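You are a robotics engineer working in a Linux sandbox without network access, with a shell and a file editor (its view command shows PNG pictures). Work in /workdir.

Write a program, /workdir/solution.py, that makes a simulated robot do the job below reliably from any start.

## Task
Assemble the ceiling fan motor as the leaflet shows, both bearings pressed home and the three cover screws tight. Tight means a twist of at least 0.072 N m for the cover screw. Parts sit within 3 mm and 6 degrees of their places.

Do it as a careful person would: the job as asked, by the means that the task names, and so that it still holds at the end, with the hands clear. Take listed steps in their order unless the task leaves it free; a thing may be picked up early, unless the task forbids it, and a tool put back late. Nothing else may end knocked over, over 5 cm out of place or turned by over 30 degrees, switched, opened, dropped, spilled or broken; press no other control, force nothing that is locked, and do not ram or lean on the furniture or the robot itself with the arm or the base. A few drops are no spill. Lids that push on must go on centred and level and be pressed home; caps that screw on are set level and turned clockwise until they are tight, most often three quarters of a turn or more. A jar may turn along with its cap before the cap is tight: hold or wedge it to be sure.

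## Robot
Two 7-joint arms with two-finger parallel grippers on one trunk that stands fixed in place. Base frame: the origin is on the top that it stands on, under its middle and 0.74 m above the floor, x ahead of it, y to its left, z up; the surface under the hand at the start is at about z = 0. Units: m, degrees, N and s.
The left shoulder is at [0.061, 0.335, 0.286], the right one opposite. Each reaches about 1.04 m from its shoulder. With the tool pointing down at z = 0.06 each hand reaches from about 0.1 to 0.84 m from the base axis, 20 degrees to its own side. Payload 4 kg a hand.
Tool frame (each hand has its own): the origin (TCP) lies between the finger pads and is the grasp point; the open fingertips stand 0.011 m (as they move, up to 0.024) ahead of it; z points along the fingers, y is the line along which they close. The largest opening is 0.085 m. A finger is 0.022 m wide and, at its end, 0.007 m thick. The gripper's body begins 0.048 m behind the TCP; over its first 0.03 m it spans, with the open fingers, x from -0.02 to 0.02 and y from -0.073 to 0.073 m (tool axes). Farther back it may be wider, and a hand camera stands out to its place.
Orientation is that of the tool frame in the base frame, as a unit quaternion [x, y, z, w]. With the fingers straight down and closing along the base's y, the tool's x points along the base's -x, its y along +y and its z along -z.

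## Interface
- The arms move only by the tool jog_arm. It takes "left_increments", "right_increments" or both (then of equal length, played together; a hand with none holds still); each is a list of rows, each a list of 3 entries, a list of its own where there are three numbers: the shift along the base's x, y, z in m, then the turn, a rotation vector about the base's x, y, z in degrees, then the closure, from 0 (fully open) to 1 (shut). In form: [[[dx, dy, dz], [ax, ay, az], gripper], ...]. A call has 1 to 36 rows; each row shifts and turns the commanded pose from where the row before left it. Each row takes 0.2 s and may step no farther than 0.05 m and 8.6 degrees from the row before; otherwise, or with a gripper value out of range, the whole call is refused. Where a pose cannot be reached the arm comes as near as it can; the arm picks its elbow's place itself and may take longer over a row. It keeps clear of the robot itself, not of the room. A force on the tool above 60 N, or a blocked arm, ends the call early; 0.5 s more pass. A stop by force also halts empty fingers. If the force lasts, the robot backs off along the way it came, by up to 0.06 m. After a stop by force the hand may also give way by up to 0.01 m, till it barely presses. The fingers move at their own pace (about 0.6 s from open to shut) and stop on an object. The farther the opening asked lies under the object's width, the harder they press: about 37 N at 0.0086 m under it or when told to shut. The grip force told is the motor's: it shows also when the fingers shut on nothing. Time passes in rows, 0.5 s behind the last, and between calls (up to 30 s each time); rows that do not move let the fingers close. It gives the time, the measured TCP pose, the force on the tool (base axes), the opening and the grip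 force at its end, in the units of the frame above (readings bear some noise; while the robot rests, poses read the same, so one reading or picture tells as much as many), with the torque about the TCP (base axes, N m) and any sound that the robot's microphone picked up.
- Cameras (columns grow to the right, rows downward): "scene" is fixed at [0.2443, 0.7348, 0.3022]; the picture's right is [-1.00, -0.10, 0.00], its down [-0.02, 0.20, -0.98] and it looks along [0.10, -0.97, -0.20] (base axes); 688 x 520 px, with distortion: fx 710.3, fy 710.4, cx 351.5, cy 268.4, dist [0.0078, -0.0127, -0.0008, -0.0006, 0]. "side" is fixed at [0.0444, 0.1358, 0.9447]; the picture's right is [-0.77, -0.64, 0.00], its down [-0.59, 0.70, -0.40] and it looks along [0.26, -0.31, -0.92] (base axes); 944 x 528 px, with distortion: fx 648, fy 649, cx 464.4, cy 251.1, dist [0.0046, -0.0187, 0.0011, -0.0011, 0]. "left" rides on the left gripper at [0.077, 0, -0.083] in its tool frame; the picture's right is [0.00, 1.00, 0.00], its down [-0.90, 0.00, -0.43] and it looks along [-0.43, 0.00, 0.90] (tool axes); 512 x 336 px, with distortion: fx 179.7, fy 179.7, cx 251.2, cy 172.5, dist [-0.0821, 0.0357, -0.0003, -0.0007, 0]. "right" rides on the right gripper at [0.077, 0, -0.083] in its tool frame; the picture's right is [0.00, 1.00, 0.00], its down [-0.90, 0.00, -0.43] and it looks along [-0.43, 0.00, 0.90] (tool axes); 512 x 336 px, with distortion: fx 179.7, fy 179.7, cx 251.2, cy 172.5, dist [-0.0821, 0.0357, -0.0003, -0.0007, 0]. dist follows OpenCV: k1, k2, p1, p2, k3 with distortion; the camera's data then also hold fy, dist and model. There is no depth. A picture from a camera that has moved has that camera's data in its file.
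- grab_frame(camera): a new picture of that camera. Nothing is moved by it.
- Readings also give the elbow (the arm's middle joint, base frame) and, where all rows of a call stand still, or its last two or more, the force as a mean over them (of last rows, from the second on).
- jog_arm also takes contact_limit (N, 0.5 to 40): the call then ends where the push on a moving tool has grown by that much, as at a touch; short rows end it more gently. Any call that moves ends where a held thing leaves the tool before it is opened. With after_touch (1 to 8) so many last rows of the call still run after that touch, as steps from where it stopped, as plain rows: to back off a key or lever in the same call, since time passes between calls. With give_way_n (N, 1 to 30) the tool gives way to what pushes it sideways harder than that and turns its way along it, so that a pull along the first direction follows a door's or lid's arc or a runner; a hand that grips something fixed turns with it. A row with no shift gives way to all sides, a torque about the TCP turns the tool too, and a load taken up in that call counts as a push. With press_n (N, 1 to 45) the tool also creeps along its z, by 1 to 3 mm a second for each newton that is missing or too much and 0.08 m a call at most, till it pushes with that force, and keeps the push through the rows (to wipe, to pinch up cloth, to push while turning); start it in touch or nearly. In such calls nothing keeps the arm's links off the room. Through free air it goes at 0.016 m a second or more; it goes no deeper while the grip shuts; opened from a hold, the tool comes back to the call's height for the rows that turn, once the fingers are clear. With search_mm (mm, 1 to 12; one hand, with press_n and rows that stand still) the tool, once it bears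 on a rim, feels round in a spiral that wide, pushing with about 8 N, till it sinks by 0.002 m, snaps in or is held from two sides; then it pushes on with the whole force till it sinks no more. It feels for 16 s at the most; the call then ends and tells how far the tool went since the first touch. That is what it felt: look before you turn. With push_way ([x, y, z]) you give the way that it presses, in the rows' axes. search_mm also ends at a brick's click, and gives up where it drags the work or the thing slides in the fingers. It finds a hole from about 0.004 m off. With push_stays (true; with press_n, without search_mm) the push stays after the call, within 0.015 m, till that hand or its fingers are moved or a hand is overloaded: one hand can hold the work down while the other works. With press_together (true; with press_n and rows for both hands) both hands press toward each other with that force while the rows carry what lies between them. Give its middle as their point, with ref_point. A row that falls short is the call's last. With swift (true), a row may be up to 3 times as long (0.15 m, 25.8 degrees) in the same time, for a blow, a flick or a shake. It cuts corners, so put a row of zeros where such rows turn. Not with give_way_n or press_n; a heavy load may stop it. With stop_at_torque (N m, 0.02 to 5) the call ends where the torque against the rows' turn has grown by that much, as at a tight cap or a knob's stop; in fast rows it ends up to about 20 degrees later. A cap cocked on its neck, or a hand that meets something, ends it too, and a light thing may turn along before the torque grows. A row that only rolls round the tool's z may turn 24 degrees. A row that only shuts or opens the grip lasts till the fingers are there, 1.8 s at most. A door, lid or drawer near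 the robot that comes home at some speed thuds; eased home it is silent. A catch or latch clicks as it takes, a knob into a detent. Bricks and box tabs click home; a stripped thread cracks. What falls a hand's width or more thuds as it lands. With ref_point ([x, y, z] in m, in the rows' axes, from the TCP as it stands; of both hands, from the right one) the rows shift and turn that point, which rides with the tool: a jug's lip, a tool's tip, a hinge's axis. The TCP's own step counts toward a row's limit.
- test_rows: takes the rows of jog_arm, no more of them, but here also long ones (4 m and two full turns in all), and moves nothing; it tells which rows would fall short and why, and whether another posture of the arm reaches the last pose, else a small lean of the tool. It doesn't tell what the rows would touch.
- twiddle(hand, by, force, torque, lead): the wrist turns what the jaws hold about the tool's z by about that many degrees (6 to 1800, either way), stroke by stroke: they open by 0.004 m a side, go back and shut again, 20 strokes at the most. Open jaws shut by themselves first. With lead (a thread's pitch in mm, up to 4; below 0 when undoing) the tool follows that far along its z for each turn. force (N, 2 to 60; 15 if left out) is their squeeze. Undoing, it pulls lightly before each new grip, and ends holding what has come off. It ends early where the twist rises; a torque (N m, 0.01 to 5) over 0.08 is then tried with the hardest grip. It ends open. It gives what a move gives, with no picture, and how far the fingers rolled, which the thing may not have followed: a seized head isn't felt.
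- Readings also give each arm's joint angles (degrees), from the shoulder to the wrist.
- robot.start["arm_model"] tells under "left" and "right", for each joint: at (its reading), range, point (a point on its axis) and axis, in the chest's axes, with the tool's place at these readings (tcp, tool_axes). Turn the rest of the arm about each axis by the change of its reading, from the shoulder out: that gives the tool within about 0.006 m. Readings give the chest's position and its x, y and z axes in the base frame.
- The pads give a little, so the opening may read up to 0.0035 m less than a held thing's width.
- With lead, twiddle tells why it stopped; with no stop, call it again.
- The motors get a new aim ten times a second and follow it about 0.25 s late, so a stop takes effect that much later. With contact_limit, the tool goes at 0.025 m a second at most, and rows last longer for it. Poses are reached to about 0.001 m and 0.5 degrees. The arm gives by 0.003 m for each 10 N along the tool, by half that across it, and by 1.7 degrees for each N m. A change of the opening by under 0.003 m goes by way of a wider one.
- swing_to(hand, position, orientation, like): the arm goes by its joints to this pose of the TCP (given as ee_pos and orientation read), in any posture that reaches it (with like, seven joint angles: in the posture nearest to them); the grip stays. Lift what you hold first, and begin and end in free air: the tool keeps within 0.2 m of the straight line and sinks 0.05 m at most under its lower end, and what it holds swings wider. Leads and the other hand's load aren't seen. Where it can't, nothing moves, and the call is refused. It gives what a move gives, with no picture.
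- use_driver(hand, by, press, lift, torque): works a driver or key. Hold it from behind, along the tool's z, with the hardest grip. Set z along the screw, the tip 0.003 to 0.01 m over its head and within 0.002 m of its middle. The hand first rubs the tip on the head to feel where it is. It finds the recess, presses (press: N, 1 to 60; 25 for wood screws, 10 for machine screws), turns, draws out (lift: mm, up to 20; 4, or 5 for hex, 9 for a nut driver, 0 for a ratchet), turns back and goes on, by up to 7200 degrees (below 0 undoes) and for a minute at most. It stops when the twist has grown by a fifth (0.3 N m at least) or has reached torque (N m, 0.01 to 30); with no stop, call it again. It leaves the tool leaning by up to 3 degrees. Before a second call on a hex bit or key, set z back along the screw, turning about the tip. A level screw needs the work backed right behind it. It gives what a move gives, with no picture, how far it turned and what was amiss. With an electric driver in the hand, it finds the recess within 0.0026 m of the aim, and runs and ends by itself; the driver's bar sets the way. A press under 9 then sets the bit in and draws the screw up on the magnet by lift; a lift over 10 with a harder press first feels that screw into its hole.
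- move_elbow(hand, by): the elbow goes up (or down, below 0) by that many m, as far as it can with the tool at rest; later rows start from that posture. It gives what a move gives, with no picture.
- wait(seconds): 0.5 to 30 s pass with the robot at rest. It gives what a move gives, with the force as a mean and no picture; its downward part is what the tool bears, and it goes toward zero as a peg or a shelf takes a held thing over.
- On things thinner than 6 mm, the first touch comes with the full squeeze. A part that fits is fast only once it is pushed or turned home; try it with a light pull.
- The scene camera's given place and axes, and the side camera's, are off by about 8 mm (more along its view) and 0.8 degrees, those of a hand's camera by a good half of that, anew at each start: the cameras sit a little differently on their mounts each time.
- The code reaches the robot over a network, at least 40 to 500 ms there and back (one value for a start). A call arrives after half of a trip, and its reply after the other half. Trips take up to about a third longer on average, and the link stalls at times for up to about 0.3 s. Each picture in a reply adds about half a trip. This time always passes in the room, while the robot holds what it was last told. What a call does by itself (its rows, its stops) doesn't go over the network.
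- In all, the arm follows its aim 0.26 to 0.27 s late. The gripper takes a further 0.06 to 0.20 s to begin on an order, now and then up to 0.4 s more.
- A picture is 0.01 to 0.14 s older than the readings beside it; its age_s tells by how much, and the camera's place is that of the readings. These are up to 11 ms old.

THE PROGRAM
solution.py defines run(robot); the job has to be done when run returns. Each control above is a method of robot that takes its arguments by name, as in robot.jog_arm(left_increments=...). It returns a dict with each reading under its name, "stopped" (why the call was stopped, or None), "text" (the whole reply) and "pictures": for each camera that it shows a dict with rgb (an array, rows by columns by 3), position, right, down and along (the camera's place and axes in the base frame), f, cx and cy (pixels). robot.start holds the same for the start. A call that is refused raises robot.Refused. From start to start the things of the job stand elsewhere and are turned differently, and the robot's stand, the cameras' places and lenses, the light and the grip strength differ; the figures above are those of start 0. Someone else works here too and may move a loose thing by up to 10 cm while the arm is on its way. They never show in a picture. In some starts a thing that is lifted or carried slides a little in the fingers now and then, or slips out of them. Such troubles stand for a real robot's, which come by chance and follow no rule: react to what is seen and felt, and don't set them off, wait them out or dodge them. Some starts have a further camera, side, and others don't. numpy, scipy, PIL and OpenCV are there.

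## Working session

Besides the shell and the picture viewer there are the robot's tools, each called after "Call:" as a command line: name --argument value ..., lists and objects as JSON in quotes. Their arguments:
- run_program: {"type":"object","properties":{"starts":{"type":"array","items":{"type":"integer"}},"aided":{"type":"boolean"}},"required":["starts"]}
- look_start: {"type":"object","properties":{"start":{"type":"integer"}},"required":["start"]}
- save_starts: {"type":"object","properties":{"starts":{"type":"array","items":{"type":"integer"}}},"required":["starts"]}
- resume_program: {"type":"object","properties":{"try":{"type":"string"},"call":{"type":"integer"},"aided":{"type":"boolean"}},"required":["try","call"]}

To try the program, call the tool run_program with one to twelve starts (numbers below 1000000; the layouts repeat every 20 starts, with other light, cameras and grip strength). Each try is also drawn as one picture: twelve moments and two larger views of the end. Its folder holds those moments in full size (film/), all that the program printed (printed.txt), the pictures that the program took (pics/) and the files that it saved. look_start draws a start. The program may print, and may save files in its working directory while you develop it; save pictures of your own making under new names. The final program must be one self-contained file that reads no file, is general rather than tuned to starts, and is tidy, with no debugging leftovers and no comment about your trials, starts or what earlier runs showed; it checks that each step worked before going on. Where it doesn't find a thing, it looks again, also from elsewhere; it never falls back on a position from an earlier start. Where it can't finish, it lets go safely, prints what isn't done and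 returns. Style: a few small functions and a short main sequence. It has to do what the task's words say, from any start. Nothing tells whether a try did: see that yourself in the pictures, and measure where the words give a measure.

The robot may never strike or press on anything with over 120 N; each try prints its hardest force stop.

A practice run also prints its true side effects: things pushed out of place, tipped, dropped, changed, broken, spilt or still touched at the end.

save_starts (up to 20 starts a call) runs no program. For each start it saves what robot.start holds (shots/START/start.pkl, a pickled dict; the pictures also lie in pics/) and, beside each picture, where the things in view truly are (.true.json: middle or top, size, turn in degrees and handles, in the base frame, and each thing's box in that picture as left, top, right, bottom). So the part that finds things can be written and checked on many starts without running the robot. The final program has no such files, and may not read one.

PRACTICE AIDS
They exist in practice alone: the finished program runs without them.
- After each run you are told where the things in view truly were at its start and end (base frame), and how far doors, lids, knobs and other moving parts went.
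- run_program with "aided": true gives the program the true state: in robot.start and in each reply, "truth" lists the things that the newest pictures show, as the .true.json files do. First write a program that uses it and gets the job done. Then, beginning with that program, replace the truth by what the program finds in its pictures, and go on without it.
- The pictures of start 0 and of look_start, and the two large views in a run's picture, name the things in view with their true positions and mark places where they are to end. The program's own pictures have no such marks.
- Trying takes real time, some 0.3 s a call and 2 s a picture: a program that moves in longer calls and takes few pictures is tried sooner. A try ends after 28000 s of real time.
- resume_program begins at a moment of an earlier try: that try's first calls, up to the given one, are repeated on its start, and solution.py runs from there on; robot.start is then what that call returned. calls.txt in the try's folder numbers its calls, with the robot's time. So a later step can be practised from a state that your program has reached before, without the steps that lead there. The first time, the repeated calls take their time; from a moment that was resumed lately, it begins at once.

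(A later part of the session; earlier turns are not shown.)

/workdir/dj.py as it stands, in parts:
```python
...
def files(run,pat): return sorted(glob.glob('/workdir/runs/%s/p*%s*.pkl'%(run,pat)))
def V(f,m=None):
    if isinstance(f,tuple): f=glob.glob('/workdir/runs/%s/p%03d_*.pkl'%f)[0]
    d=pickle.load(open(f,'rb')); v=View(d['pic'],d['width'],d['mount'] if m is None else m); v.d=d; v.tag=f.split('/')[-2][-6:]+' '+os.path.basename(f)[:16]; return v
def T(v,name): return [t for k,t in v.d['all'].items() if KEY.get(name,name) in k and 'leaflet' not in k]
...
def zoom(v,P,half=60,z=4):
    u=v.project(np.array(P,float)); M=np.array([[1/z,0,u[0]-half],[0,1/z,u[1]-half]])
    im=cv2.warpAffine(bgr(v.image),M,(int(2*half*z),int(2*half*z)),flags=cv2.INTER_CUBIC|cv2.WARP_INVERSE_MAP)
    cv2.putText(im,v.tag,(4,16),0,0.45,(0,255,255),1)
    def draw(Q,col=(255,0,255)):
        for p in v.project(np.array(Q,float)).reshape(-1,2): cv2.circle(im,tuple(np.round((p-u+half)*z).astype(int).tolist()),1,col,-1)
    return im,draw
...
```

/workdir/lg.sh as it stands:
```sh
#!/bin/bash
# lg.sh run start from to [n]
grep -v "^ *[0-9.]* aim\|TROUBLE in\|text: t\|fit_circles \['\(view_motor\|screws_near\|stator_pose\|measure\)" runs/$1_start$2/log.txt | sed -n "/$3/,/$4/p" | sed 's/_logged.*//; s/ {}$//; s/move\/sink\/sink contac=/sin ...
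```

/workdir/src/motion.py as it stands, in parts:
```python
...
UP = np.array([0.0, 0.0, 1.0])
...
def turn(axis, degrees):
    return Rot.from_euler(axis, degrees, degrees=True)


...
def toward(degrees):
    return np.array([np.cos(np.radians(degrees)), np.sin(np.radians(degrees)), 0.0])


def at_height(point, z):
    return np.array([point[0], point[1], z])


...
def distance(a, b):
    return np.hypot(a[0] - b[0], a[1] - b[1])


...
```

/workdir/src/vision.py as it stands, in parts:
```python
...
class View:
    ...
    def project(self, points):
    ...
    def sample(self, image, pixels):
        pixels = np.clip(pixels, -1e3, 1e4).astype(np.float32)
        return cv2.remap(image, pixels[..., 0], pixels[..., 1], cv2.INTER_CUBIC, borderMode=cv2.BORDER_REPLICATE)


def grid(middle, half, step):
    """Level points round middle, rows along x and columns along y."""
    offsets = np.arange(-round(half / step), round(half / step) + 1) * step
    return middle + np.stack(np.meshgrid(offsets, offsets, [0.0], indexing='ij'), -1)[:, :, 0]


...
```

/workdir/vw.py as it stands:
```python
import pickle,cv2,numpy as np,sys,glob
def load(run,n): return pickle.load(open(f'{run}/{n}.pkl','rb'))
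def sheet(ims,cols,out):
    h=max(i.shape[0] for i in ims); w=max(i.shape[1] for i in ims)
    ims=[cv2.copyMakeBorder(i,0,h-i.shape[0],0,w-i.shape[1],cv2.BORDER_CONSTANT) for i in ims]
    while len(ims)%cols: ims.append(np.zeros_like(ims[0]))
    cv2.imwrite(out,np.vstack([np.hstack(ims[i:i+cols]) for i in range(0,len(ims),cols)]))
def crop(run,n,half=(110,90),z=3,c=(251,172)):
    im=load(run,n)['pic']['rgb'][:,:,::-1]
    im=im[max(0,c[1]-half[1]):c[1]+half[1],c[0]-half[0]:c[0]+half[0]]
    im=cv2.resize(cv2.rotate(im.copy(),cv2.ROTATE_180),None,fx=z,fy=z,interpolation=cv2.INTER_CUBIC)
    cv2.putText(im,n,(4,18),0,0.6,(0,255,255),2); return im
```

```bash
cd /workdir && sed -n '/^def restore/,$p' runs/020_start0/solution.py | tail -n +18; cat runs/020_start0/printed.txt | head -90 | cut -c1-200
```

```text
    t = cell.reading['right_ft_torque']
    return np.array([-t[1], t[0], 0]) / cell.held[0][2]

def roll(cell, degrees, step=8.2, shift=np.zeros(3), **options):
    count = int(np.ceil(abs(degrees) / step))
    return cell.play([[(shift / count).tolist(), [0, 0, degrees / count], 1]] * count, **options)

def run(robot):
    cell = restore(Spy(robot), '/workdir/runs/017_start0/state08.pk')
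    view_motor(cell, UPPER.circles, UPPER.seat, 0.075)
    take_driver(cell); feel_tip(cell)
    cell.held = cell.held[0], tipped_to(cell.held[0]) * FLIP
    head = cell.aimed = hole_at(cell, 0, 0.051)
    def hand_at(roll_):
        return turn('z', cell.azimuth(head) + roll_) * cell.held[1].inv()
    cell.travel(head + UP * 0.02 - hand_at(135).apply(cell.held[0]), hand_at(135))
    cell.look()
    try:
        robot.test_rows(right_increments=[[[0, 0, 0], [0, 0, -22], 1]]); roll(cell, -22, 24); roll(cell, 22, 24); say('fast ok')
    except robot.Refused as e: say('refused', e)
    z = 0.051; tight = False
    for k in range(11):
        cell.aim(at_height(head, z + 0.004))
        cell.sink(0.012, 3); show(cell, 'touch')
        feet = []
        for n in range(3):
            feet.append((cell.foot, cell.rot))
            tight = roll(cell, -90, 8.2, 0.001 * side_force(cell), press_n=4, stop_at_torque=0.09); show(cell, 'roll', n == 2 or bool(tight))
            if tight: break
        if tight: break
        feet.append((cell.foot, cell.rot)); z = cell.foot[2]
        head = np.mean([f for f, _ in feet], 0)
        e = -np.mean([r.inv().apply(at_height(f - head, 0)) for f, r in feet], 0)
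        say('   hole', np.round(1000 * (head - cell.aimed), 1), 'e', np.round(1000 * e, 1), cell.reading['right_joint angles'])
        cell.rise(0.006)
        cell.play(cell.rows([(at_height(head, z + 0.005) - hand_at(a).apply(cell.held[0]), hand_at(a)) for a in (-45, 45, 135)], swivel=8.4))
    for press in (4, 4, 4, 4, 10, 10, 10, 10, 10, 20, 20, 20, 20, 20):
        roll(cell, -4, 2, press_n=press); show(cell, 'p%d' % press)
fast ok
629.5 touch foot [ 0.5  0.6 48.8] j7 125.2 F [0.1, -0.3, -0.6] T [0.03, 0.0, 0.03] mid [ 0.2 -0.2 51.9] [(0.043, 178.0, 0)] stopped in row 7 (right hand): the force on the tool changed 
632.5 roll foot [ 1.1  0.3 48.6] j7 42.3 F [-0.3, 1.1, 3.8] T [0.19, -0.09, -0.02] mid [ 0.   0.5 51.7] [(0.043, 94.0, 0)]  
635.5 roll foot [ 1.5 -0.1 48.6] j7 -40.9 F [0.6, -0.5, 3.3] T [0.09, -0.02, -0.02] mid [ 0.7  0.8 51.7] [(0.042, 5.0, 0)]  
638.4 roll foot [ 0.6  0.1 48.4] j7 -126.4 F [-0.9, -1.6, 0.6] T [-0.23, 0.02, 0.0] mid [ 1.2 -0.3 51.5] [(0.042, -83.0, 0)]  
   hole [ 0.9  0.2 -2.4] e [-0.3 -0.3  0. ] [67.2, 14.0, 23.3, 118.3, -7.2, 48.7, -126.4]
652.3 touch foot [ 1.2  0.8 48.4] j7 123.5 F [1.0, 0.5, -0.8] T [0.05, -0.03, -0.03] mid [ 0.9 -0.6 51.5] [(0.042, -83.0, 0)] stopped in row 5 (right hand): the force on the tool changed 
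655.4 roll foot [ 1.6  0.5 48.2] j7 41.1 F [1.8, 0.2, 2.8] T [0.02, -0.31, 0.04] mid [-0.3  0.6 52.3] [(0.042, -173.0, 0)]  
658.4 roll foot [ 1.5 -0.3 47.9] j7 -41.6 F [-1.4, 0.7, 0.5] T [0.04, 0.18, 0.06] mid [ 0.2  0.6 52. ] [(0.042, 97.0, 0)]  
661.3 roll foot [ 0.5 -0.1 47.7] j7 -127.4 F [-1.5, -0.7, 3.8] T [0.04, 0.29, 0.01] mid [ 1.1 -0.4 51.8] [(0.042, 7.0, 0)]  
   hole [ 1.2  0.2 -3. ] e [-0.2 -0.6  0. ] [65.0, 13.9, 20.6, 118.2, -6.3, 48.6, -127.4]
671.9 touch foot [ 0.9  0.9 47.7] j7 120.7 F [-0.6, -0.1, -0.5] T [-0.01, 0.04, 0.05] mid [ 0.4 -0.3 51.8] [(0.042, 6.0, 0)] stopped in row 5 (right hand): the force on the tool changed 
675.0 roll foot [ 1.7  0.7 47.6] j7 39.9 F [2.6, -0.7, 2.4] T [-0.07, -0.25, -0.02] mid [ 0.2  0.2 51.7] [(0.041, -83.0, 0)]  
677.9 roll foot [ 1.6 -0.1 47.3] j7 -42.1 F [0.4, -1.9, 3.9] T [-0.25, 0.03, 0.0] mid [ 1.   0.9 51.4] [(0.041, -173.0, 0)]  
680.9 roll foot [ 0.9  0.3 47.2] j7 -127.5 F [-3.2, -0.4, 3.2] T [0.0, 0.34, -0.01] mid [ 1.7  0.  52.3] [(0.041, 96.0, 0)]  
   hole [ 1.3  0.5 -3.6] e [-0.2 -0.5  0. ] [63.0, 13.7, 18.8, 118.6, -6.4, 48.0, -127.5]
691.5 touch foot [ 1.3  1.1 48.4] j7 121.2 F [0.5, 0.1, -1.1] T [0.03, 0.02, 0.03] mid [ 0.3 -0.9 51.5] [(0.041, 96.0, 0)] stopped in row 5 (right hand): the force on the tool changed 
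694.7 roll foot [ 1.8  0.9 48.1] j7 40.0 F [0.5, 0.0, 2.8] T [0.05, -0.11, 0.01] mid [ 0.4  0.4 52.2] [(0.041, 63.0, 0)]  
697.7 roll foot [ 1.6  0.1 47.1] j7 -42.6 F [-0.9, -0.8, 3.6] T [-0.05, 0.06, 0.0] mid [ 0.1  0.9 52.2] [(0.041, 5.0, 0)]  
700.7 roll foot [ 0.9  0.  47. ] j7 -128.2 F [-1.8, 0.2, 3.3] T [-0.05, 0.31, 0.01] mid [ 0.8 -0.  52.1] [(0.041, -84.0, 0)]  
   hole [ 1.4  0.6 -3.4] e [-0.3 -0.5  0. ] [61.9, 13.8, 17.3, 118.3, -5.8, 48.2, -128.2]
714.7 touch foot [ 0.9  1.2 46.7] j7 120.6 F [0.3, 0.9, 0.9] T [0.03, 0.03, 0.01] mid [ 0.9 -0.8 51.8] [(0.041, -83.0, 0)] stopped in row 5 (right hand): the force on the tool changed 
717.8 roll foot [ 1.8  1.2 46.5] j7 39.1 F [1.0, -1.0, 3.4] T [-0.01, 0.01, -0.02] mid [ 0.3  0.5 51.6] [(0.04, -173.0, 0)]  
720.7 roll foot [ 1.3  0.1 46.3] j7 -44.1 F [-0.6, 0.3, 3.3] T [-0.03, 0.02, 0.0] mid [ 0.8  1.1 51.4] [(0.04, 97.0, 0)]  
723.6 roll foot [ 0.5  0.2 46.1] j7 -128.8 F [-0.3, -0.3, 3.0] T [0.01, 0.05, 0.02] mid [ 1.2  0.6 52.2] [(0.04, 7.0, 0)]  
   hole [ 1.1  0.7 -4.6] e [-0.3 -0.6  0. ] [61.8, 13.9, 16.7, 118.3, -5.3, 48.1, -128.8]
737.5 touch foot [ 1.1  1.5 47.3] j7 119.9 F [-0.2, 0.8, 0.3] T [0.03, 0.01, 0.02] mid [ 1.1 -1.1 52.4] [(0.04, 6.0, 0)] stopped in row 5 (right hand): the force on the tool changed 
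740.8 roll foot [ 2.1  0.5 46. ] j7 38.4 F [0.4, 1.7, 2.8] T [0.16, -0.15, -0.01] mid [ 0.6  0.2 52.1] [(0.04, -83.0, 0)]  
743.7 roll foot [ 1.3 -0.  45.7] j7 -43.5 F [-0.2, -0.4, 4.0] T [-0.02, 0.11, 0.0] mid [ 0.9  1.1 51.8] [(0.04, -173.0, 0)]  
746.6 roll foot [ 0.7  0.5 45.6] j7 -129.0 F [-1.2, -0.8, 4.0] T [-0.04, 0.14, 0.0] mid [ 1.6 -0.1 51.7] [(0.039, 97.0, 0)]  
   hole [ 1.3  0.6 -4.9] e [-0.  -0.7  0. ] [61.2, 14.1, 16.1, 118.2, -5.2, 48.1, -129.0]
760.4 touch foot [ 1.2  1.5 45.7] j7 117.8 F [-0.3, -0.5, -0.5] T [0.03, 0.03, 0.0] mid [ 0.9 -0.7 51.8] [(0.039, 96.0, 0)] stopped in row 5 (right hand): the force on the tool changed 
763.5 roll foot [ 2.2  1.1 45.4] j7 37.2 F [1.4, -0.1, 2.2] T [-0.11, -0.16, 0.0] mid [-0.4 -0.7 51.5] [(0.039, 7.0, 0)]  
766.5 roll foot [ 1.7  0.1 45.4] j7 -44.0 F [-0.5, -2.2, 4.1] T [-0.24, 0.03, -0.03] mid [ 0.2  0.  52.5] [(0.039, -83.0, 0)]  
769.4 roll foot [ 0.6  0.5 45. ] j7 -128.3 F [-1.8, 0.3, 3.0] T [0.06, 0.3, 0.02] mid [ 1.5 -0.2 52.1] [(0.039, -173.0, 0)]  
   hole [ 1.4  0.8 -5.7] e [-0.2 -0.8  0. ] [60.1, 13.6, 15.5, 119.0, -5.7, 47.2, -128.3]
783.1 touch foot [ 1.6  0.7 47.1] j7 118.9 F [0.1, 0.5, -0.2] T [-0.02, 0.01, -0.01] mid [ 0.4 -0.1 52.2] [(0.039, -174.0, 0)] stopped in row 4 (right hand): the force on the tool changed 
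786.4 roll foot [ 2.4  0.3 45.1] j7 38.3 F [0.1, 0.6, 3.1] T [0.23, 0.05, -0.01] mid [-0.  -0.2 52.2] [(0.039, -178.0, 0)]  
789.3 roll foot [ 1.4  0.2 44.8] j7 -44.6 F [-1.2, -0.9, 3.3] T [-0.11, 0.09, 0.03] mid [ 0.5  0.4 51.9] [(0.039, 94.0, 0)]  
792.3 roll foot [ 0.5  1.3 44.7] j7 -129.3 F [0.5, 0.2, 3.1] T [0.0, -0.02, 0.0] mid [ 1.7 -0.5 51.8] [(0.038, 6.0, 0)]  
   hole [ 1.5  0.6 -5.6] e [ 0.3 -0.6 -0. ] [60.3, 13.9, 15.2, 118.6, -5.2, 47.5, -129.3]
805.5 touch foot [ 1.5  1.6 45.5] j7 119.0 F [0.4, 1.1, -0.7] T [0.07, -0.04, 0.0] mid [ 0.6 -0.6 51.6] [(0.038, 6.0, 0)] stopped in row 5 (right hand): the force on the tool changed 
808.5 roll foot [ 2.2  0.6 44.4] j7 38.5 F [0.0, 0.3, 3.4] T [0.02, 0.03, -0.01] mid [-0.1  0.1 51.5] [(0.038, -83.0, 0)]  
811.5 roll foot [ 1.1 -0.2 44.1] j7 -44.1 F [-1.4, -0.4, 3.0] T [0.09, 0.13, -0.02] mid [ 0.7  1.  52.2] [(0.038, -173.0, 0)]  
812.8 roll foot [ 0.8 -0.  44.1] j7 -62.0 F [-0.4, 0.6, 1.0] T [0.04, 0.03, 0.02] mid [ 1.2  0.8 52.2] [(0.038, 163.0, 0)] stopped in row 4 (right hand): the torque grew by the amount 
814.0 p4 foot [ 0.9  0.3 44.1] j7 -65.7 F [-0.2, -0.4, 2.1] T [-0.05, 0.01, 0.04] mid [ 1.1  1.  52.2] [(0.038, 163.0, 0)]  
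815.1 p4 foot [ 0.9  0.3 44.1] j7 -69.0 F [0.4, -0.7, 4.8] T [-0.07, 0.07, 0.13] mid [ 1.1  1.1 52.2] [(0.038, 161.0, 0)]  
816.3 p4 foot [ 0.9  0.2 44. ] j7 -72.8 F [-0.3, -0.5, 2.3] T [-0.09, 0.0, 0.13] mid [ 0.7  0.3 52.1] [(0.038, 157.0, 0)]  
817.5 p4 foot [ 0.9  0.5 44. ] j7 -76.2 F [-0.6, 0.7, 2.8] T [0.06, 0.09, 0.2] mid [ 1.   1.1 52.1] [(0.038, 153.0, 0)]  
818.6 p10 foot [ 0.7  0.6 44. ] j7 -79.9 F [-2.2, -0.5, 9.8] T [-0.17, 0.15, 0.24] mid [ 0.7  0.4 52.1] [(0.038, 150.0, 0)]  
819.9 p10 foot [ 0.7  0.9 44. ] j7 -83.7 F [-0.8, -0.9, 10.2] T [-0.07, 0.17, 0.18] mid [ 0.9  0.4 52.1] [(0.038, 146.0, 0)]  
821.1 p10 foot [ 0.6  0.7 44. ] j7 -87.1 F [-1.1, 0.1, 10.6] T [-0.03, 0.01, 0.28] mid [ 0.7  0.2 52.1] [(0.038, 142.0, 0)]  
822.2 p10 foot [ 0.7  0.9 44. ] j7 -90.8 F [-1.0, -0.4, 9.0] T [-0.1, 0.07, 0.26] mid [ 0.8  0.5 52.1] [(0.038, 138.0, 0)]  
823.6 p10 foot [ 0.6  1.2 44.2] j7 -95.1 F [-0.8, -0.4, 9.2] T [-0.01, 0.16, 0.19] mid [ 1.4  0.5 52.3] [(0.038, 134.0, 0)]  
824.8 p20 foot [ 0.8  1.5 44.1] j7 -98.4 F [-1.9, -1.1, 18.0] T [-0.12, 0.17, 0.4] mid [ 1.2  0.7 52.2] [(0.038, 130.0, 0)]  
826.0 p20 foot [ 0.7  1.9 44.1] j7 -101.9 F [-1.6, -1.3, 19.4] T [-0.12, 0.1, 0.4] mid [ 1.4  0.8 52.2] [(0.038, 126.0, 0)]  
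827.1 p20 foot [ 1.1  2.3 44. ] j7 -105.5 F [-2.1, -0.2, 18.3] T [-0.08, 0.14, 0.41] mid [ 1.5  0.9 52.1] [(0.038, 123.0, 0)]  
828.3 p20 foot [ 1.5  1.9 43.8] j7 -109.8 F [-1.0, -0.4, 18.5] T [-0.16, 0.15, 0.41] mid [ 1.4  0.9 51.9] [(0.038, 122.0, 0)]  
829.5 p20 foot [ 1.8  2.  43.4] j7 -113.4 F [-1.2, -1.2, 20.1] T [-0.17, 0.18, 0.27] mid [ 1.6  0.3 51.5] [(0.038, 122.0, 0)]  
```

```bash
cd /workdir && cp -r src old/src021 && cat > t21.py <<'EOF'
from dj import *
ims=[]
for d in sorted(glob.glob('runs/017_*')):
    for f in files(d[5:],'check_screw')[:3]:
        v=V(f); ts=T(v,'screw')
        if not ts: continue
        aim=v.tool_pos+v.tool_rot.apply(UP)*0.03
        t=min(ts,key=lambda t:distance(t['centre'],aim)); c=np.array(t['centre'])
        ims.append(zoom(v,at_height(c,0.05),30,3.5)[0])
sheet(ims,7,'v/a.png'); print(len(ims))
EOF
python t21.py; grep -h " aim miss" runs/017_start31/log.txt | awk '{print $4,$5,$6,$7}' | head -40 | tr '\n' ' '
```

```text
28
[ 0. -0.5 -0.2] [ 0.1 -0.3 -0.2] [ 0.2 0.6 -0.4] [-0.5 0.1 0.2]  [-0.2 0.6 0.2]  [-0.1 0.1 0.2]  [-0.6 0.1 1. ] [-0.1 -0.1 -0.4]  [-0.1 0.5 -0.3]  [0.1 0. 0.6]  [ 0.4 0.5 -0.4] [ 0.1 -0.1 0.8] [-0.5 -0.6 -0.6]  [-0.3 0.4 -0. ] [ 0.1 0.1 -0.1] [-0.2 0.6 0.2]  [-0. 0. -0.2]  [-0.6 -0.4 -0.4]  [ 0.2 -0. -0. [-0.4 0.1 0.4]  [ 0.4 -0.5 -0.5] [-0.6 0.8 -0.7]  [-0.8 -0.7 -0.2]  [ 0.4 -0. -1.6] [ 0.4 -0.4 -0.6] [ 0. -0.2 0.2] 
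```

View /workdir/v/a.png

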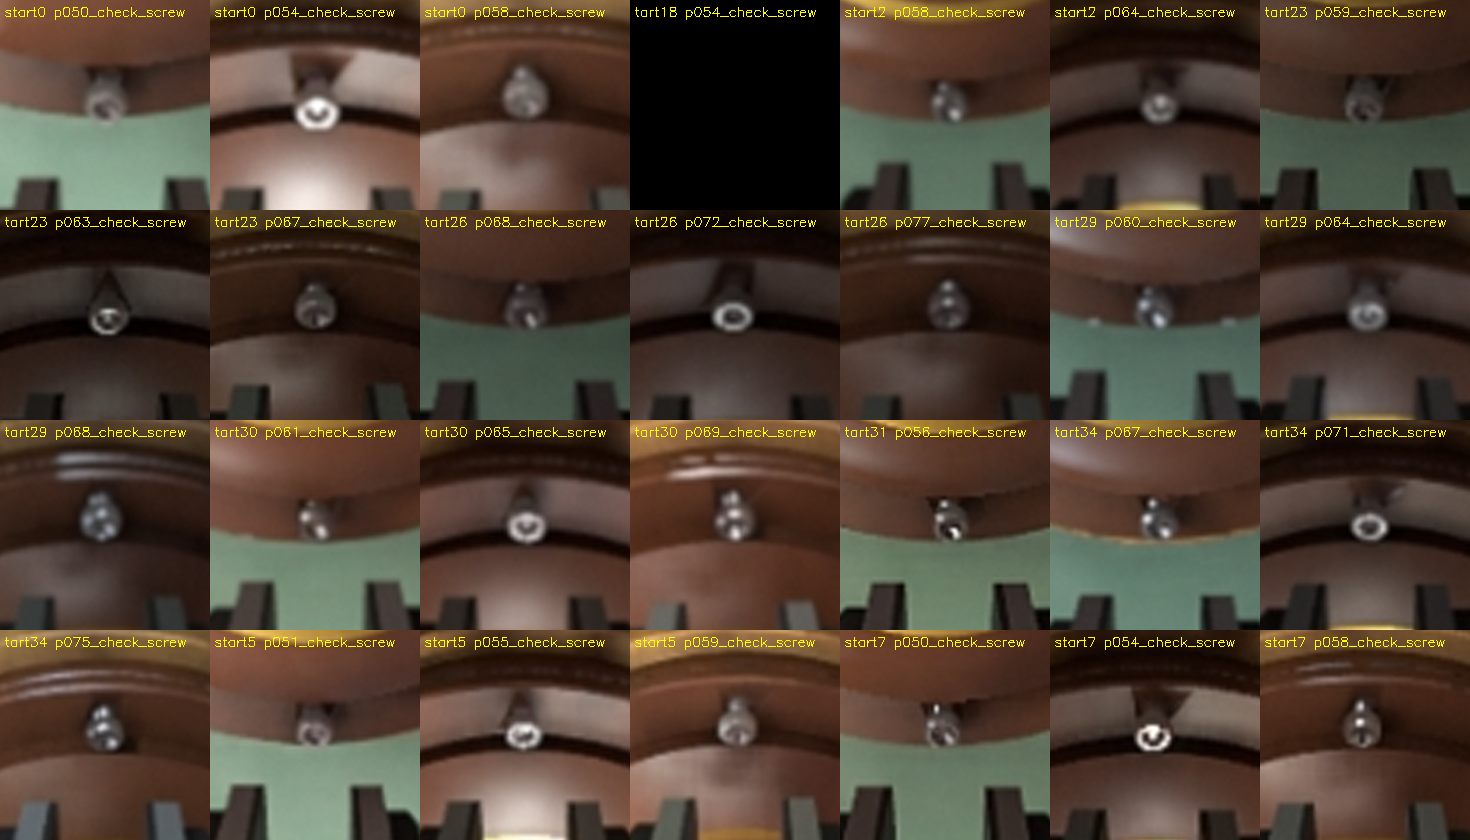

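```bash
cd /workdir && cat > t21.py <<'EOF'
from dj import *
def head(v,c):
    pts=grid(at_height(c,0.049),0.012,0.0005)
    red=v.sample(v.image,v.project(pts)); s=(red[...,0]-red[...,1])/(red[...,0]+10)
    g=gaussian_filter(v.sample(v.classes['grey'],v.project(pts)),4)
    near=np.linalg.norm(pts-at_height(c,0.049),axis=-1)<0.0025
    return (g*near).max(), gaussian_filter(abs(s),4)[near].min()
for d in sorted(glob.glob('runs/017_*')):
    out=[]
    for f in files(d[5:],'check_screw')[:3]:
        v=V(f); ts=T(v,'screw')
        if not ts: continue
        aim=v.tool_pos+v.tool_rot.apply(UP)*0.03
        t=min(ts,key=lambda t:distance(t['centre'],aim)); c=np.array(t['centre']); m=v.d['centre']
        out.append('%.2f/%.2f (%.2f/%.2f %.2f/%.2f)'%(*head(v,c),*head(v,m+turn('z',12).apply(c-m)),*head(v,m+turn('z',-12).apply(c-m))))
    print(d[-7:],*out)
    for f in files(d[5:],'view_motor_fit_upper')[-2:]:
        v=V(f); 
        try: st=pickle.load(open(d+'/state05.pk','rb'))
        except: continue
        print('     empty',*['%.2f/%.2f'%head(v,st['centre']+0.0745*toward(st['holes']+120*k)) for k in range(3)])
EOF
python t21.py
```

```text
_start0 0.98/0.08 (0.27/0.19 0.37/0.15) 0.99/0.04 (0.43/0.19 0.89/0.14) 0.96/0.08 (0.03/0.33 0.00/0.36)
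     empty 0.37/0.19 0.23/0.23 0.44/0.20
     empty 0.03/0.23 0.11/0.23 0.12/0.25
start18 0.41/0.11 (0.41/0.11 0.41/0.11)
     empty 0.09/0.23 0.00/0.26 0.19/0.24
     empty 0.05/0.23 0.25/0.21 0.00/0.25
_start2 0.97/0.06 (0.09/0.28 0.14/0.24) 0.99/0.05 (0.08/0.21 0.82/0.15)
     empty 0.10/0.21 0.00/0.24 0.43/0.19
     empty 0.00/0.24 0.17/0.21 0.17/0.23
start23 0.97/0.08 (0.10/0.27 0.13/0.23) 1.00/0.06 (0.86/0.14 0.95/0.12) 0.97/0.10 (0.01/0.34 0.00/0.36)
     empty 0.19/0.24 0.45/0.19 0.99/0.05
     empty 0.10/0.23 0.46/0.19 0.38/0.20
start26 0.97/0.08 (0.21/0.25 0.20/0.22) 0.99/0.05 (0.38/0.20 0.17/0.21) 0.94/0.11 (0.00/0.36 0.00/0.37)
     empty 0.08/0.27 0.12/0.23 0.38/0.18
     empty 0.05/0.28 0.22/0.22 0.72/0.15
start29 0.98/0.03 (0.31/0.19 0.28/0.19) 1.00/0.02 (0.01/0.23 0.32/0.20) 0.99/0.02 (0.01/0.33 0.00/0.29)
     empty 0.59/0.17 0.53/0.17 0.32/0.20
     empty 0.20/0.20 0.03/0.23 0.29/0.20
start30 0.88/0.11 (0.08/0.31 0.10/0.28) 0.99/0.06 (0.00/0.25 0.18/0.20) 0.93/0.10 (0.00/0.39 0.00/0.37)
     empty 0.18/0.23 0.00/0.28 0.08/0.24
     empty 0.13/0.24 1.00/0.01 0.00/0.29
start31 0.93/0.10 (0.09/0.29 0.10/0.25)
     empty 0.03/0.26 0.01/0.27 0.11/0.28
     empty 0.12/0.23 0.04/0.27 0.03/0.26
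start34 0.97/0.05 (0.08/0.30 0.11/0.26) 0.99/0.05 (0.20/0.20 0.90/0.14) 0.97/0.04 (0.00/0.34 0.00/0.34)
     empty 0.39/0.19 0.40/0.19 0.40/0.19
     empty 0.19/0.21 0.49/0.18 0.15/0.23
_start5 0.96/0.09 (0.30/0.19 0.37/0.16) 0.98/0.06 (0.04/0.22 0.64/0.17) 0.96/0.10 (0.09/0.33 0.00/0.38)
     empty 0.21/0.23 0.00/0.28 0.26/0.25
     empty 0.01/0.25 0.03/0.26 0.05/0.25
_start7 0.93/0.10 (0.22/0.24 0.30/0.18) 0.96/0.10 (0.43/0.19 0.81/0.15) 0.86/0.13 (0.01/0.38 0.00/0.39)
     empty 0.00/0.24 0.07/0.27 0.24/0.25
     empty 0.01/0.29 0.00/0.27 0.05/0.27
_start8
```

```bash
cd /workdir && for s in 0 2 5 7 8 18 23 26 29 30 31 34; do echo "$s: $(grep -h 'look_in_hand [a-z]' runs/017_start$s/log.txt | sed 's/.*look_in_hand \([a-z]*\) .*tilt /\1 /; s/.*look_in_hand TROUBLE.*/X/' | tr '\n' ' ')"; done; grep -h "^\[\|Not done\|Trouble" runs/017_start{8,18,26,29,30,31,2}/printed.txt | cut -c1-150 | uniq -c | head -70
```

```text
0: small 0.2/0 small 0.2/0 rotor 0.8/1 rotor 0.3/1 stator 1.1/0 stator 0.2/1 large 0.2/0 large 0.6/0 upper 0.3/0 upper 0.0/0 dust 0.7/0 dust 0.4/0 
2: small 0.3/1 small 0.1/0 rotor 0.6/0 rotor 0.9/1 stator 3.3/5 stator 0.5/2 large 0.3/0 large 0.2/0 upper 0.3/0 upper 0.1/0 
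5: small 0.1/0 small 0.3/0 rotor 0.9/0 rotor 0.5/1 stator 2.0/2 stator 0.6/1 large 0.1/0 large 0.3/0 upper 0.2/0 upper 0.4/0 dust 0.4/0 dust 0.7/1 
7: small 1.2/4 small 0.2/3 rotor 0.3/1 rotor 0.4/1 stator 1.5/0 stator 0.4/1 large 0.1/0 large 0.4/0 upper 0.2/0 upper 0.3/0 dust 0.3/0 dust 0.3/0 
8: small 0.2/1 small 0.5/0 rotor 2.6/4 
18: small 0.5/0 small 0.4/0 rotor 0.9/1 rotor 1.6/2 stator 0.4/0 stator 0.4/0 large 0.2/0 large 0.1/0 upper 0.4/0 upper 0.2/0 
23: small 0.4/0 small 0.2/0 rotor 0.6/1 rotor 0.3/1 stator 3.0/3 stator 1.4/1 large 0.0/0 large 0.2/0 upper 0.2/0 upper 0.6/0 upper 0.1/0 dust 0.7/0 dust 0.4/0 
26: small 0.3/0 small 0.4/0 small 0.2/0 rotor 0.7/1 rotor 0.6/1 stator 4.9/6 stator 1.2/1 large 0.1/0 large 0.2/0 upper 0.3/0 upper 3.3/3 upper 13.2/13 upper 1.9/2 upper 0.1/0 
29: small 0.1/0 small 0.5/0 rotor 1.1/2 rotor 0.7/2 stator 1.4/0 stator 0.9/2 stator 3.9/0 stator 0.5/0 large 0.6/0 large 0.6/0 upper 0.5/0 upper 0.3/0 
30: small 0.1/0 small 0.1/0 rotor 0.7/1 rotor 5.0/5 stator 2.0/3 stator 0.8/1 large 0.3/0 large 0.2/0 large 0.1/0 upper 0.5/1 upper 0.1/0 upper 0.2/0 
31: small 0.1/0 small 0.3/0 rotor 3.4/4 rotor 1.6/2 rotor 0.5/1 stator 0.5/0 stator 0.3/1 large 0.0/0 large 0.2/0 upper 0.2/0 upper 0.4/1 
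34: small 0.3/0 small 0.3/0 rotor 4.1/6 rotor 0.5/1 rotor 3.2/4 stator 4.8/5 stator 3.5/3 large 0.2/0 large 0.2/0 upper 0.1/0 upper 0.1/0 dust 0.4/1 dust 0.7/1 
      2 [fit the rotor ring] Trouble: the rotor ring has slid in the fingers
      1 [fit the rotor ring] Trouble: stopped in row 5 (right hand): the held thing left the tool; the commanded pose is now the measured one
      2 [fit the rotor ring] Trouble: the rotor ring has slid in the fingers
      1 Not done: fit the rotor ring; fit the stator; press the red bearing home; fit the upper cover; set screw 1; set screw 2; set screw 3; tighten screw 1;
      1 [press the red bearing home] Trouble: the fingers missed the large red bearing
      5 [set screw 2] Trouble: the fingers missed the screw
      1 Not done: set screw 2; set screw 3; tighten screw 1; tighten screw 2; tighten screw 3; put the screwdriver back; fit the dust seal
      1 [press the black bearing home] Trouble: stopped in row 9 (right hand): the held thing left the tool; the commanded pose is now the measured one
      1 [press the red bearing home] Trouble: the fingers missed the large red bearing
      1 [fit the upper cover] Trouble: stopped in row 11 (right hand): the held thing left the tool; the commanded pose is now the measured one
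      1 [fit the upper cover] Trouble: the upper cover does not go in
      1 [set screw 3] Trouble: no screw is to be seen in the block
      1 [tighten screw 1] Trouble: the screwdriver has turned in the fingers
      1 [tighten screw 1] Trouble: a screw does not come tight
      3 [tighten screw 1] Trouble: the bit has found no recess
      1 Not done: tighten screw 1; tighten screw 2; tighten screw 3; put the screwdriver back; fit the dust seal
      1 [press the black bearing home] Trouble: the small black bearing has moved
      1 [fit the stator] Trouble: the stator does not go in
      2 [tighten screw 1] Trouble: the screwdriver has turned in the fingers
      1 [tighten screw 2] Trouble: the bit has found no recess
      2 [tighten screw 2] Trouble: the screwdriver has turned in the fingers
      2 [tighten screw 2] Trouble: the fingers missed the screwdriver
      1 Not done: tighten screw 2; tighten screw 3; put the screwdriver back; fit the dust seal
      1 [press the red bearing home] Trouble: stopped in row 8 (right hand): the held thing left the tool; the commanded pose is now the measured one
      1 [fit the upper cover] Trouble: stopped in row 8 (right hand): the held thing left the tool; the commanded pose is now the measured one
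      2 [tighten screw 1] Trouble: the screwdriver has turned in the fingers
      3 [tighten screw 1] Trouble: the fingers met something beside the screwdriver
      1 Not done: tighten screw 1; tighten screw 2; tighten screw 3; put the screwdriver back; fit the dust seal
      1 [fit the rotor ring] Trouble: stopped in row 5 (right hand): the held thing left the tool; the commanded pose is now the measured one
      1 [set screw 2] Trouble: the screw does not go in
      4 [set screw 2] Trouble: the fingers missed the screw
      1 Not done: set screw 2; set screw 3; tighten screw 1; tighten screw 2; tighten screw 3; put the screwdriver back; fit the dust seal
      2 [press the black bearing home] Trouble: the fingers missed the small black bearing
      2 [set screw 1] Trouble: the fingers missed the screw
      1 [set screw 2] Trouble: stopped in row 12 (right hand): the held thing left the tool; the commanded pose is now the measured one
      5 [set screw 3] Trouble: no screw is to be seen in the block
      1 Not done: set screw 3; tighten screw 1; tighten screw 2; tighten screw 3; put the screwdriver back; fit the dust seal
```

```bash
cd /workdir && ./lg.sh 017 18 "===== fit the upper" "===== set screw 2" 50 210; echo; ./lg.sh 017 31 "===== set screw 1" "===== set screw 2" 14 210
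```

```text
 515.0 ===== fit the upper cover True call 353 real 716
 518.3 #356 p051_find_screw_set_screw
 518.3 find_screw [ 0.5053 -0.0849  0.033 ] err [0.3 0.1 0. ] tilt 0.0/0
 522.0 #360 p052_pinch_screw_set_screw
 532.7 pinch_screw held [ 7.1 -0.  35.9] w 0.0000
 532.7 #370 move/set_screw/logged  [0.5074, -0.0895, 0.084] F [0.1, 0.1, 0.7] w 0.0 row 1: the held thing left the tool
 539.0 #374 p053_set_screw
 547.6    sunk: foot [ 0.2868 -0.1295  0.0322] F [0.7, 0.0, 1.1] T [0.0, 0.0, -0.01]
 549.3 insert screw
 551.8 #384 p054_check_screw_set_screw
 551.8 check_screw seen [] err [-213.2  -45.1    0. ] tilt 0.0/70 [([0.5, -0.085, 0.043], 70)]
 551.8 ===== set screw 1 True call 384 real 756
 557.0 #387 p055_find_screw_set_screw
 557.0 find_screw [ 0.4966 -0.0845  0.033 ] err [-3.4  0.5 -2. ] tilt 0.0/70
 561.0 #391 p056_pinch_screw_set_screw
 569.4 pinch_screw TROUBLE the fingers missed the screw
 575.4 #403 p057_find_screw_set_screw
 575.4 find_screw [ 0.4963 -0.0844  0.033 ] err [-3.7  0.6 -2. ] tilt 0.0/71
 579.7 #407 p058_pinch_screw_set_screw
 589.1 pinch_screw TROUBLE the fingers missed the screw
 595.3 #420 p059_find_screw_set_screw
 595.3 find_screw [ 0.4974 -0.0838  0.033 ] err [-3.6  1.2 -2. ] tilt 0.0/78
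 599.4 #424 p060_pinch_screw_set_screw
 608.9 pinch_screw TROUBLE the fingers missed the screw
 615.6 #437 p061_find_screw_set_screw
 615.6 find_screw [ 0.4962 -0.0845  0.033 ] err [-3.8  0.5 -2. ] tilt 0.0/71
 619.9 #441 p062_pinch_screw_set_screw
 629.5 pinch_screw TROUBLE the fingers missed the screw
 635.3 #454 p063_find_screw_set_screw
 635.3 find_screw [ 0.4966 -0.0835  0.033 ] err [-3.4  1.5 -2. ] tilt 0.0/71
 639.5 #458 p064_pinch_screw_set_screw
 648.8 pinch_screw TROUBLE the fingers missed the screw
 651.9 ===== set screw 2 False call 468 real 863

 645.3 ===== set screw 1 True call 386 real 861
 651.6 #389 p057_find_screw_set_screw
 651.6 find_screw [ 0.5042 -0.0661  0.033 ] err [-0.8 -1.1  0. ] tilt 0.0/0
 656.5 #393 p058_pinch_screw_set_screw
 669.9 pinch_screw held [ 7.6 -0.  32.8] w 0.0087
 678.4 #407 p059_set_screw
 687.1 #414 sink 3.5 [0.397, -0.1452, 0.0731] F [0.3, 1.0, 1.2] w 0.0087 row 7: touch
 689.3    sunk: foot [ 0.3963 -0.1448  0.0391] F [0.3, 1.0, 1.2] T [0.05, 0.02, 0.0]
 691.5 #417 sink 3.5 [0.3992, -0.1453, 0.0754] F [0.8, 0.2, 1.0] w 0.0087 row 2: touch
 692.8    sunk: foot [ 0.3984 -0.1448  0.0414] F [0.8, 0.2, 1.0] T [0.02, -0.04, 0.03]
 699.4 #424 sink 3.5 [0.3968, -0.145, 0.0732] F [0.3, -0.3, 0.1] w 0.0087 row 7: touch
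 701.6    sunk: foot [ 0.3961 -0.1445  0.0392] F [0.3, -0.3, 0.1] T [0.01, -0.01, -0.01]
 703.8 #427 sink 3.5 [0.3991, -0.1458, 0.0755] F [-0.2, -0.3, 0.2] w 0.0087 row 4: touch
 705.4    sunk: foot [ 0.3983 -0.1453  0.0415] F [-0.2, -0.3, 0.2] T [0.01, 0.01, -0.01]
```

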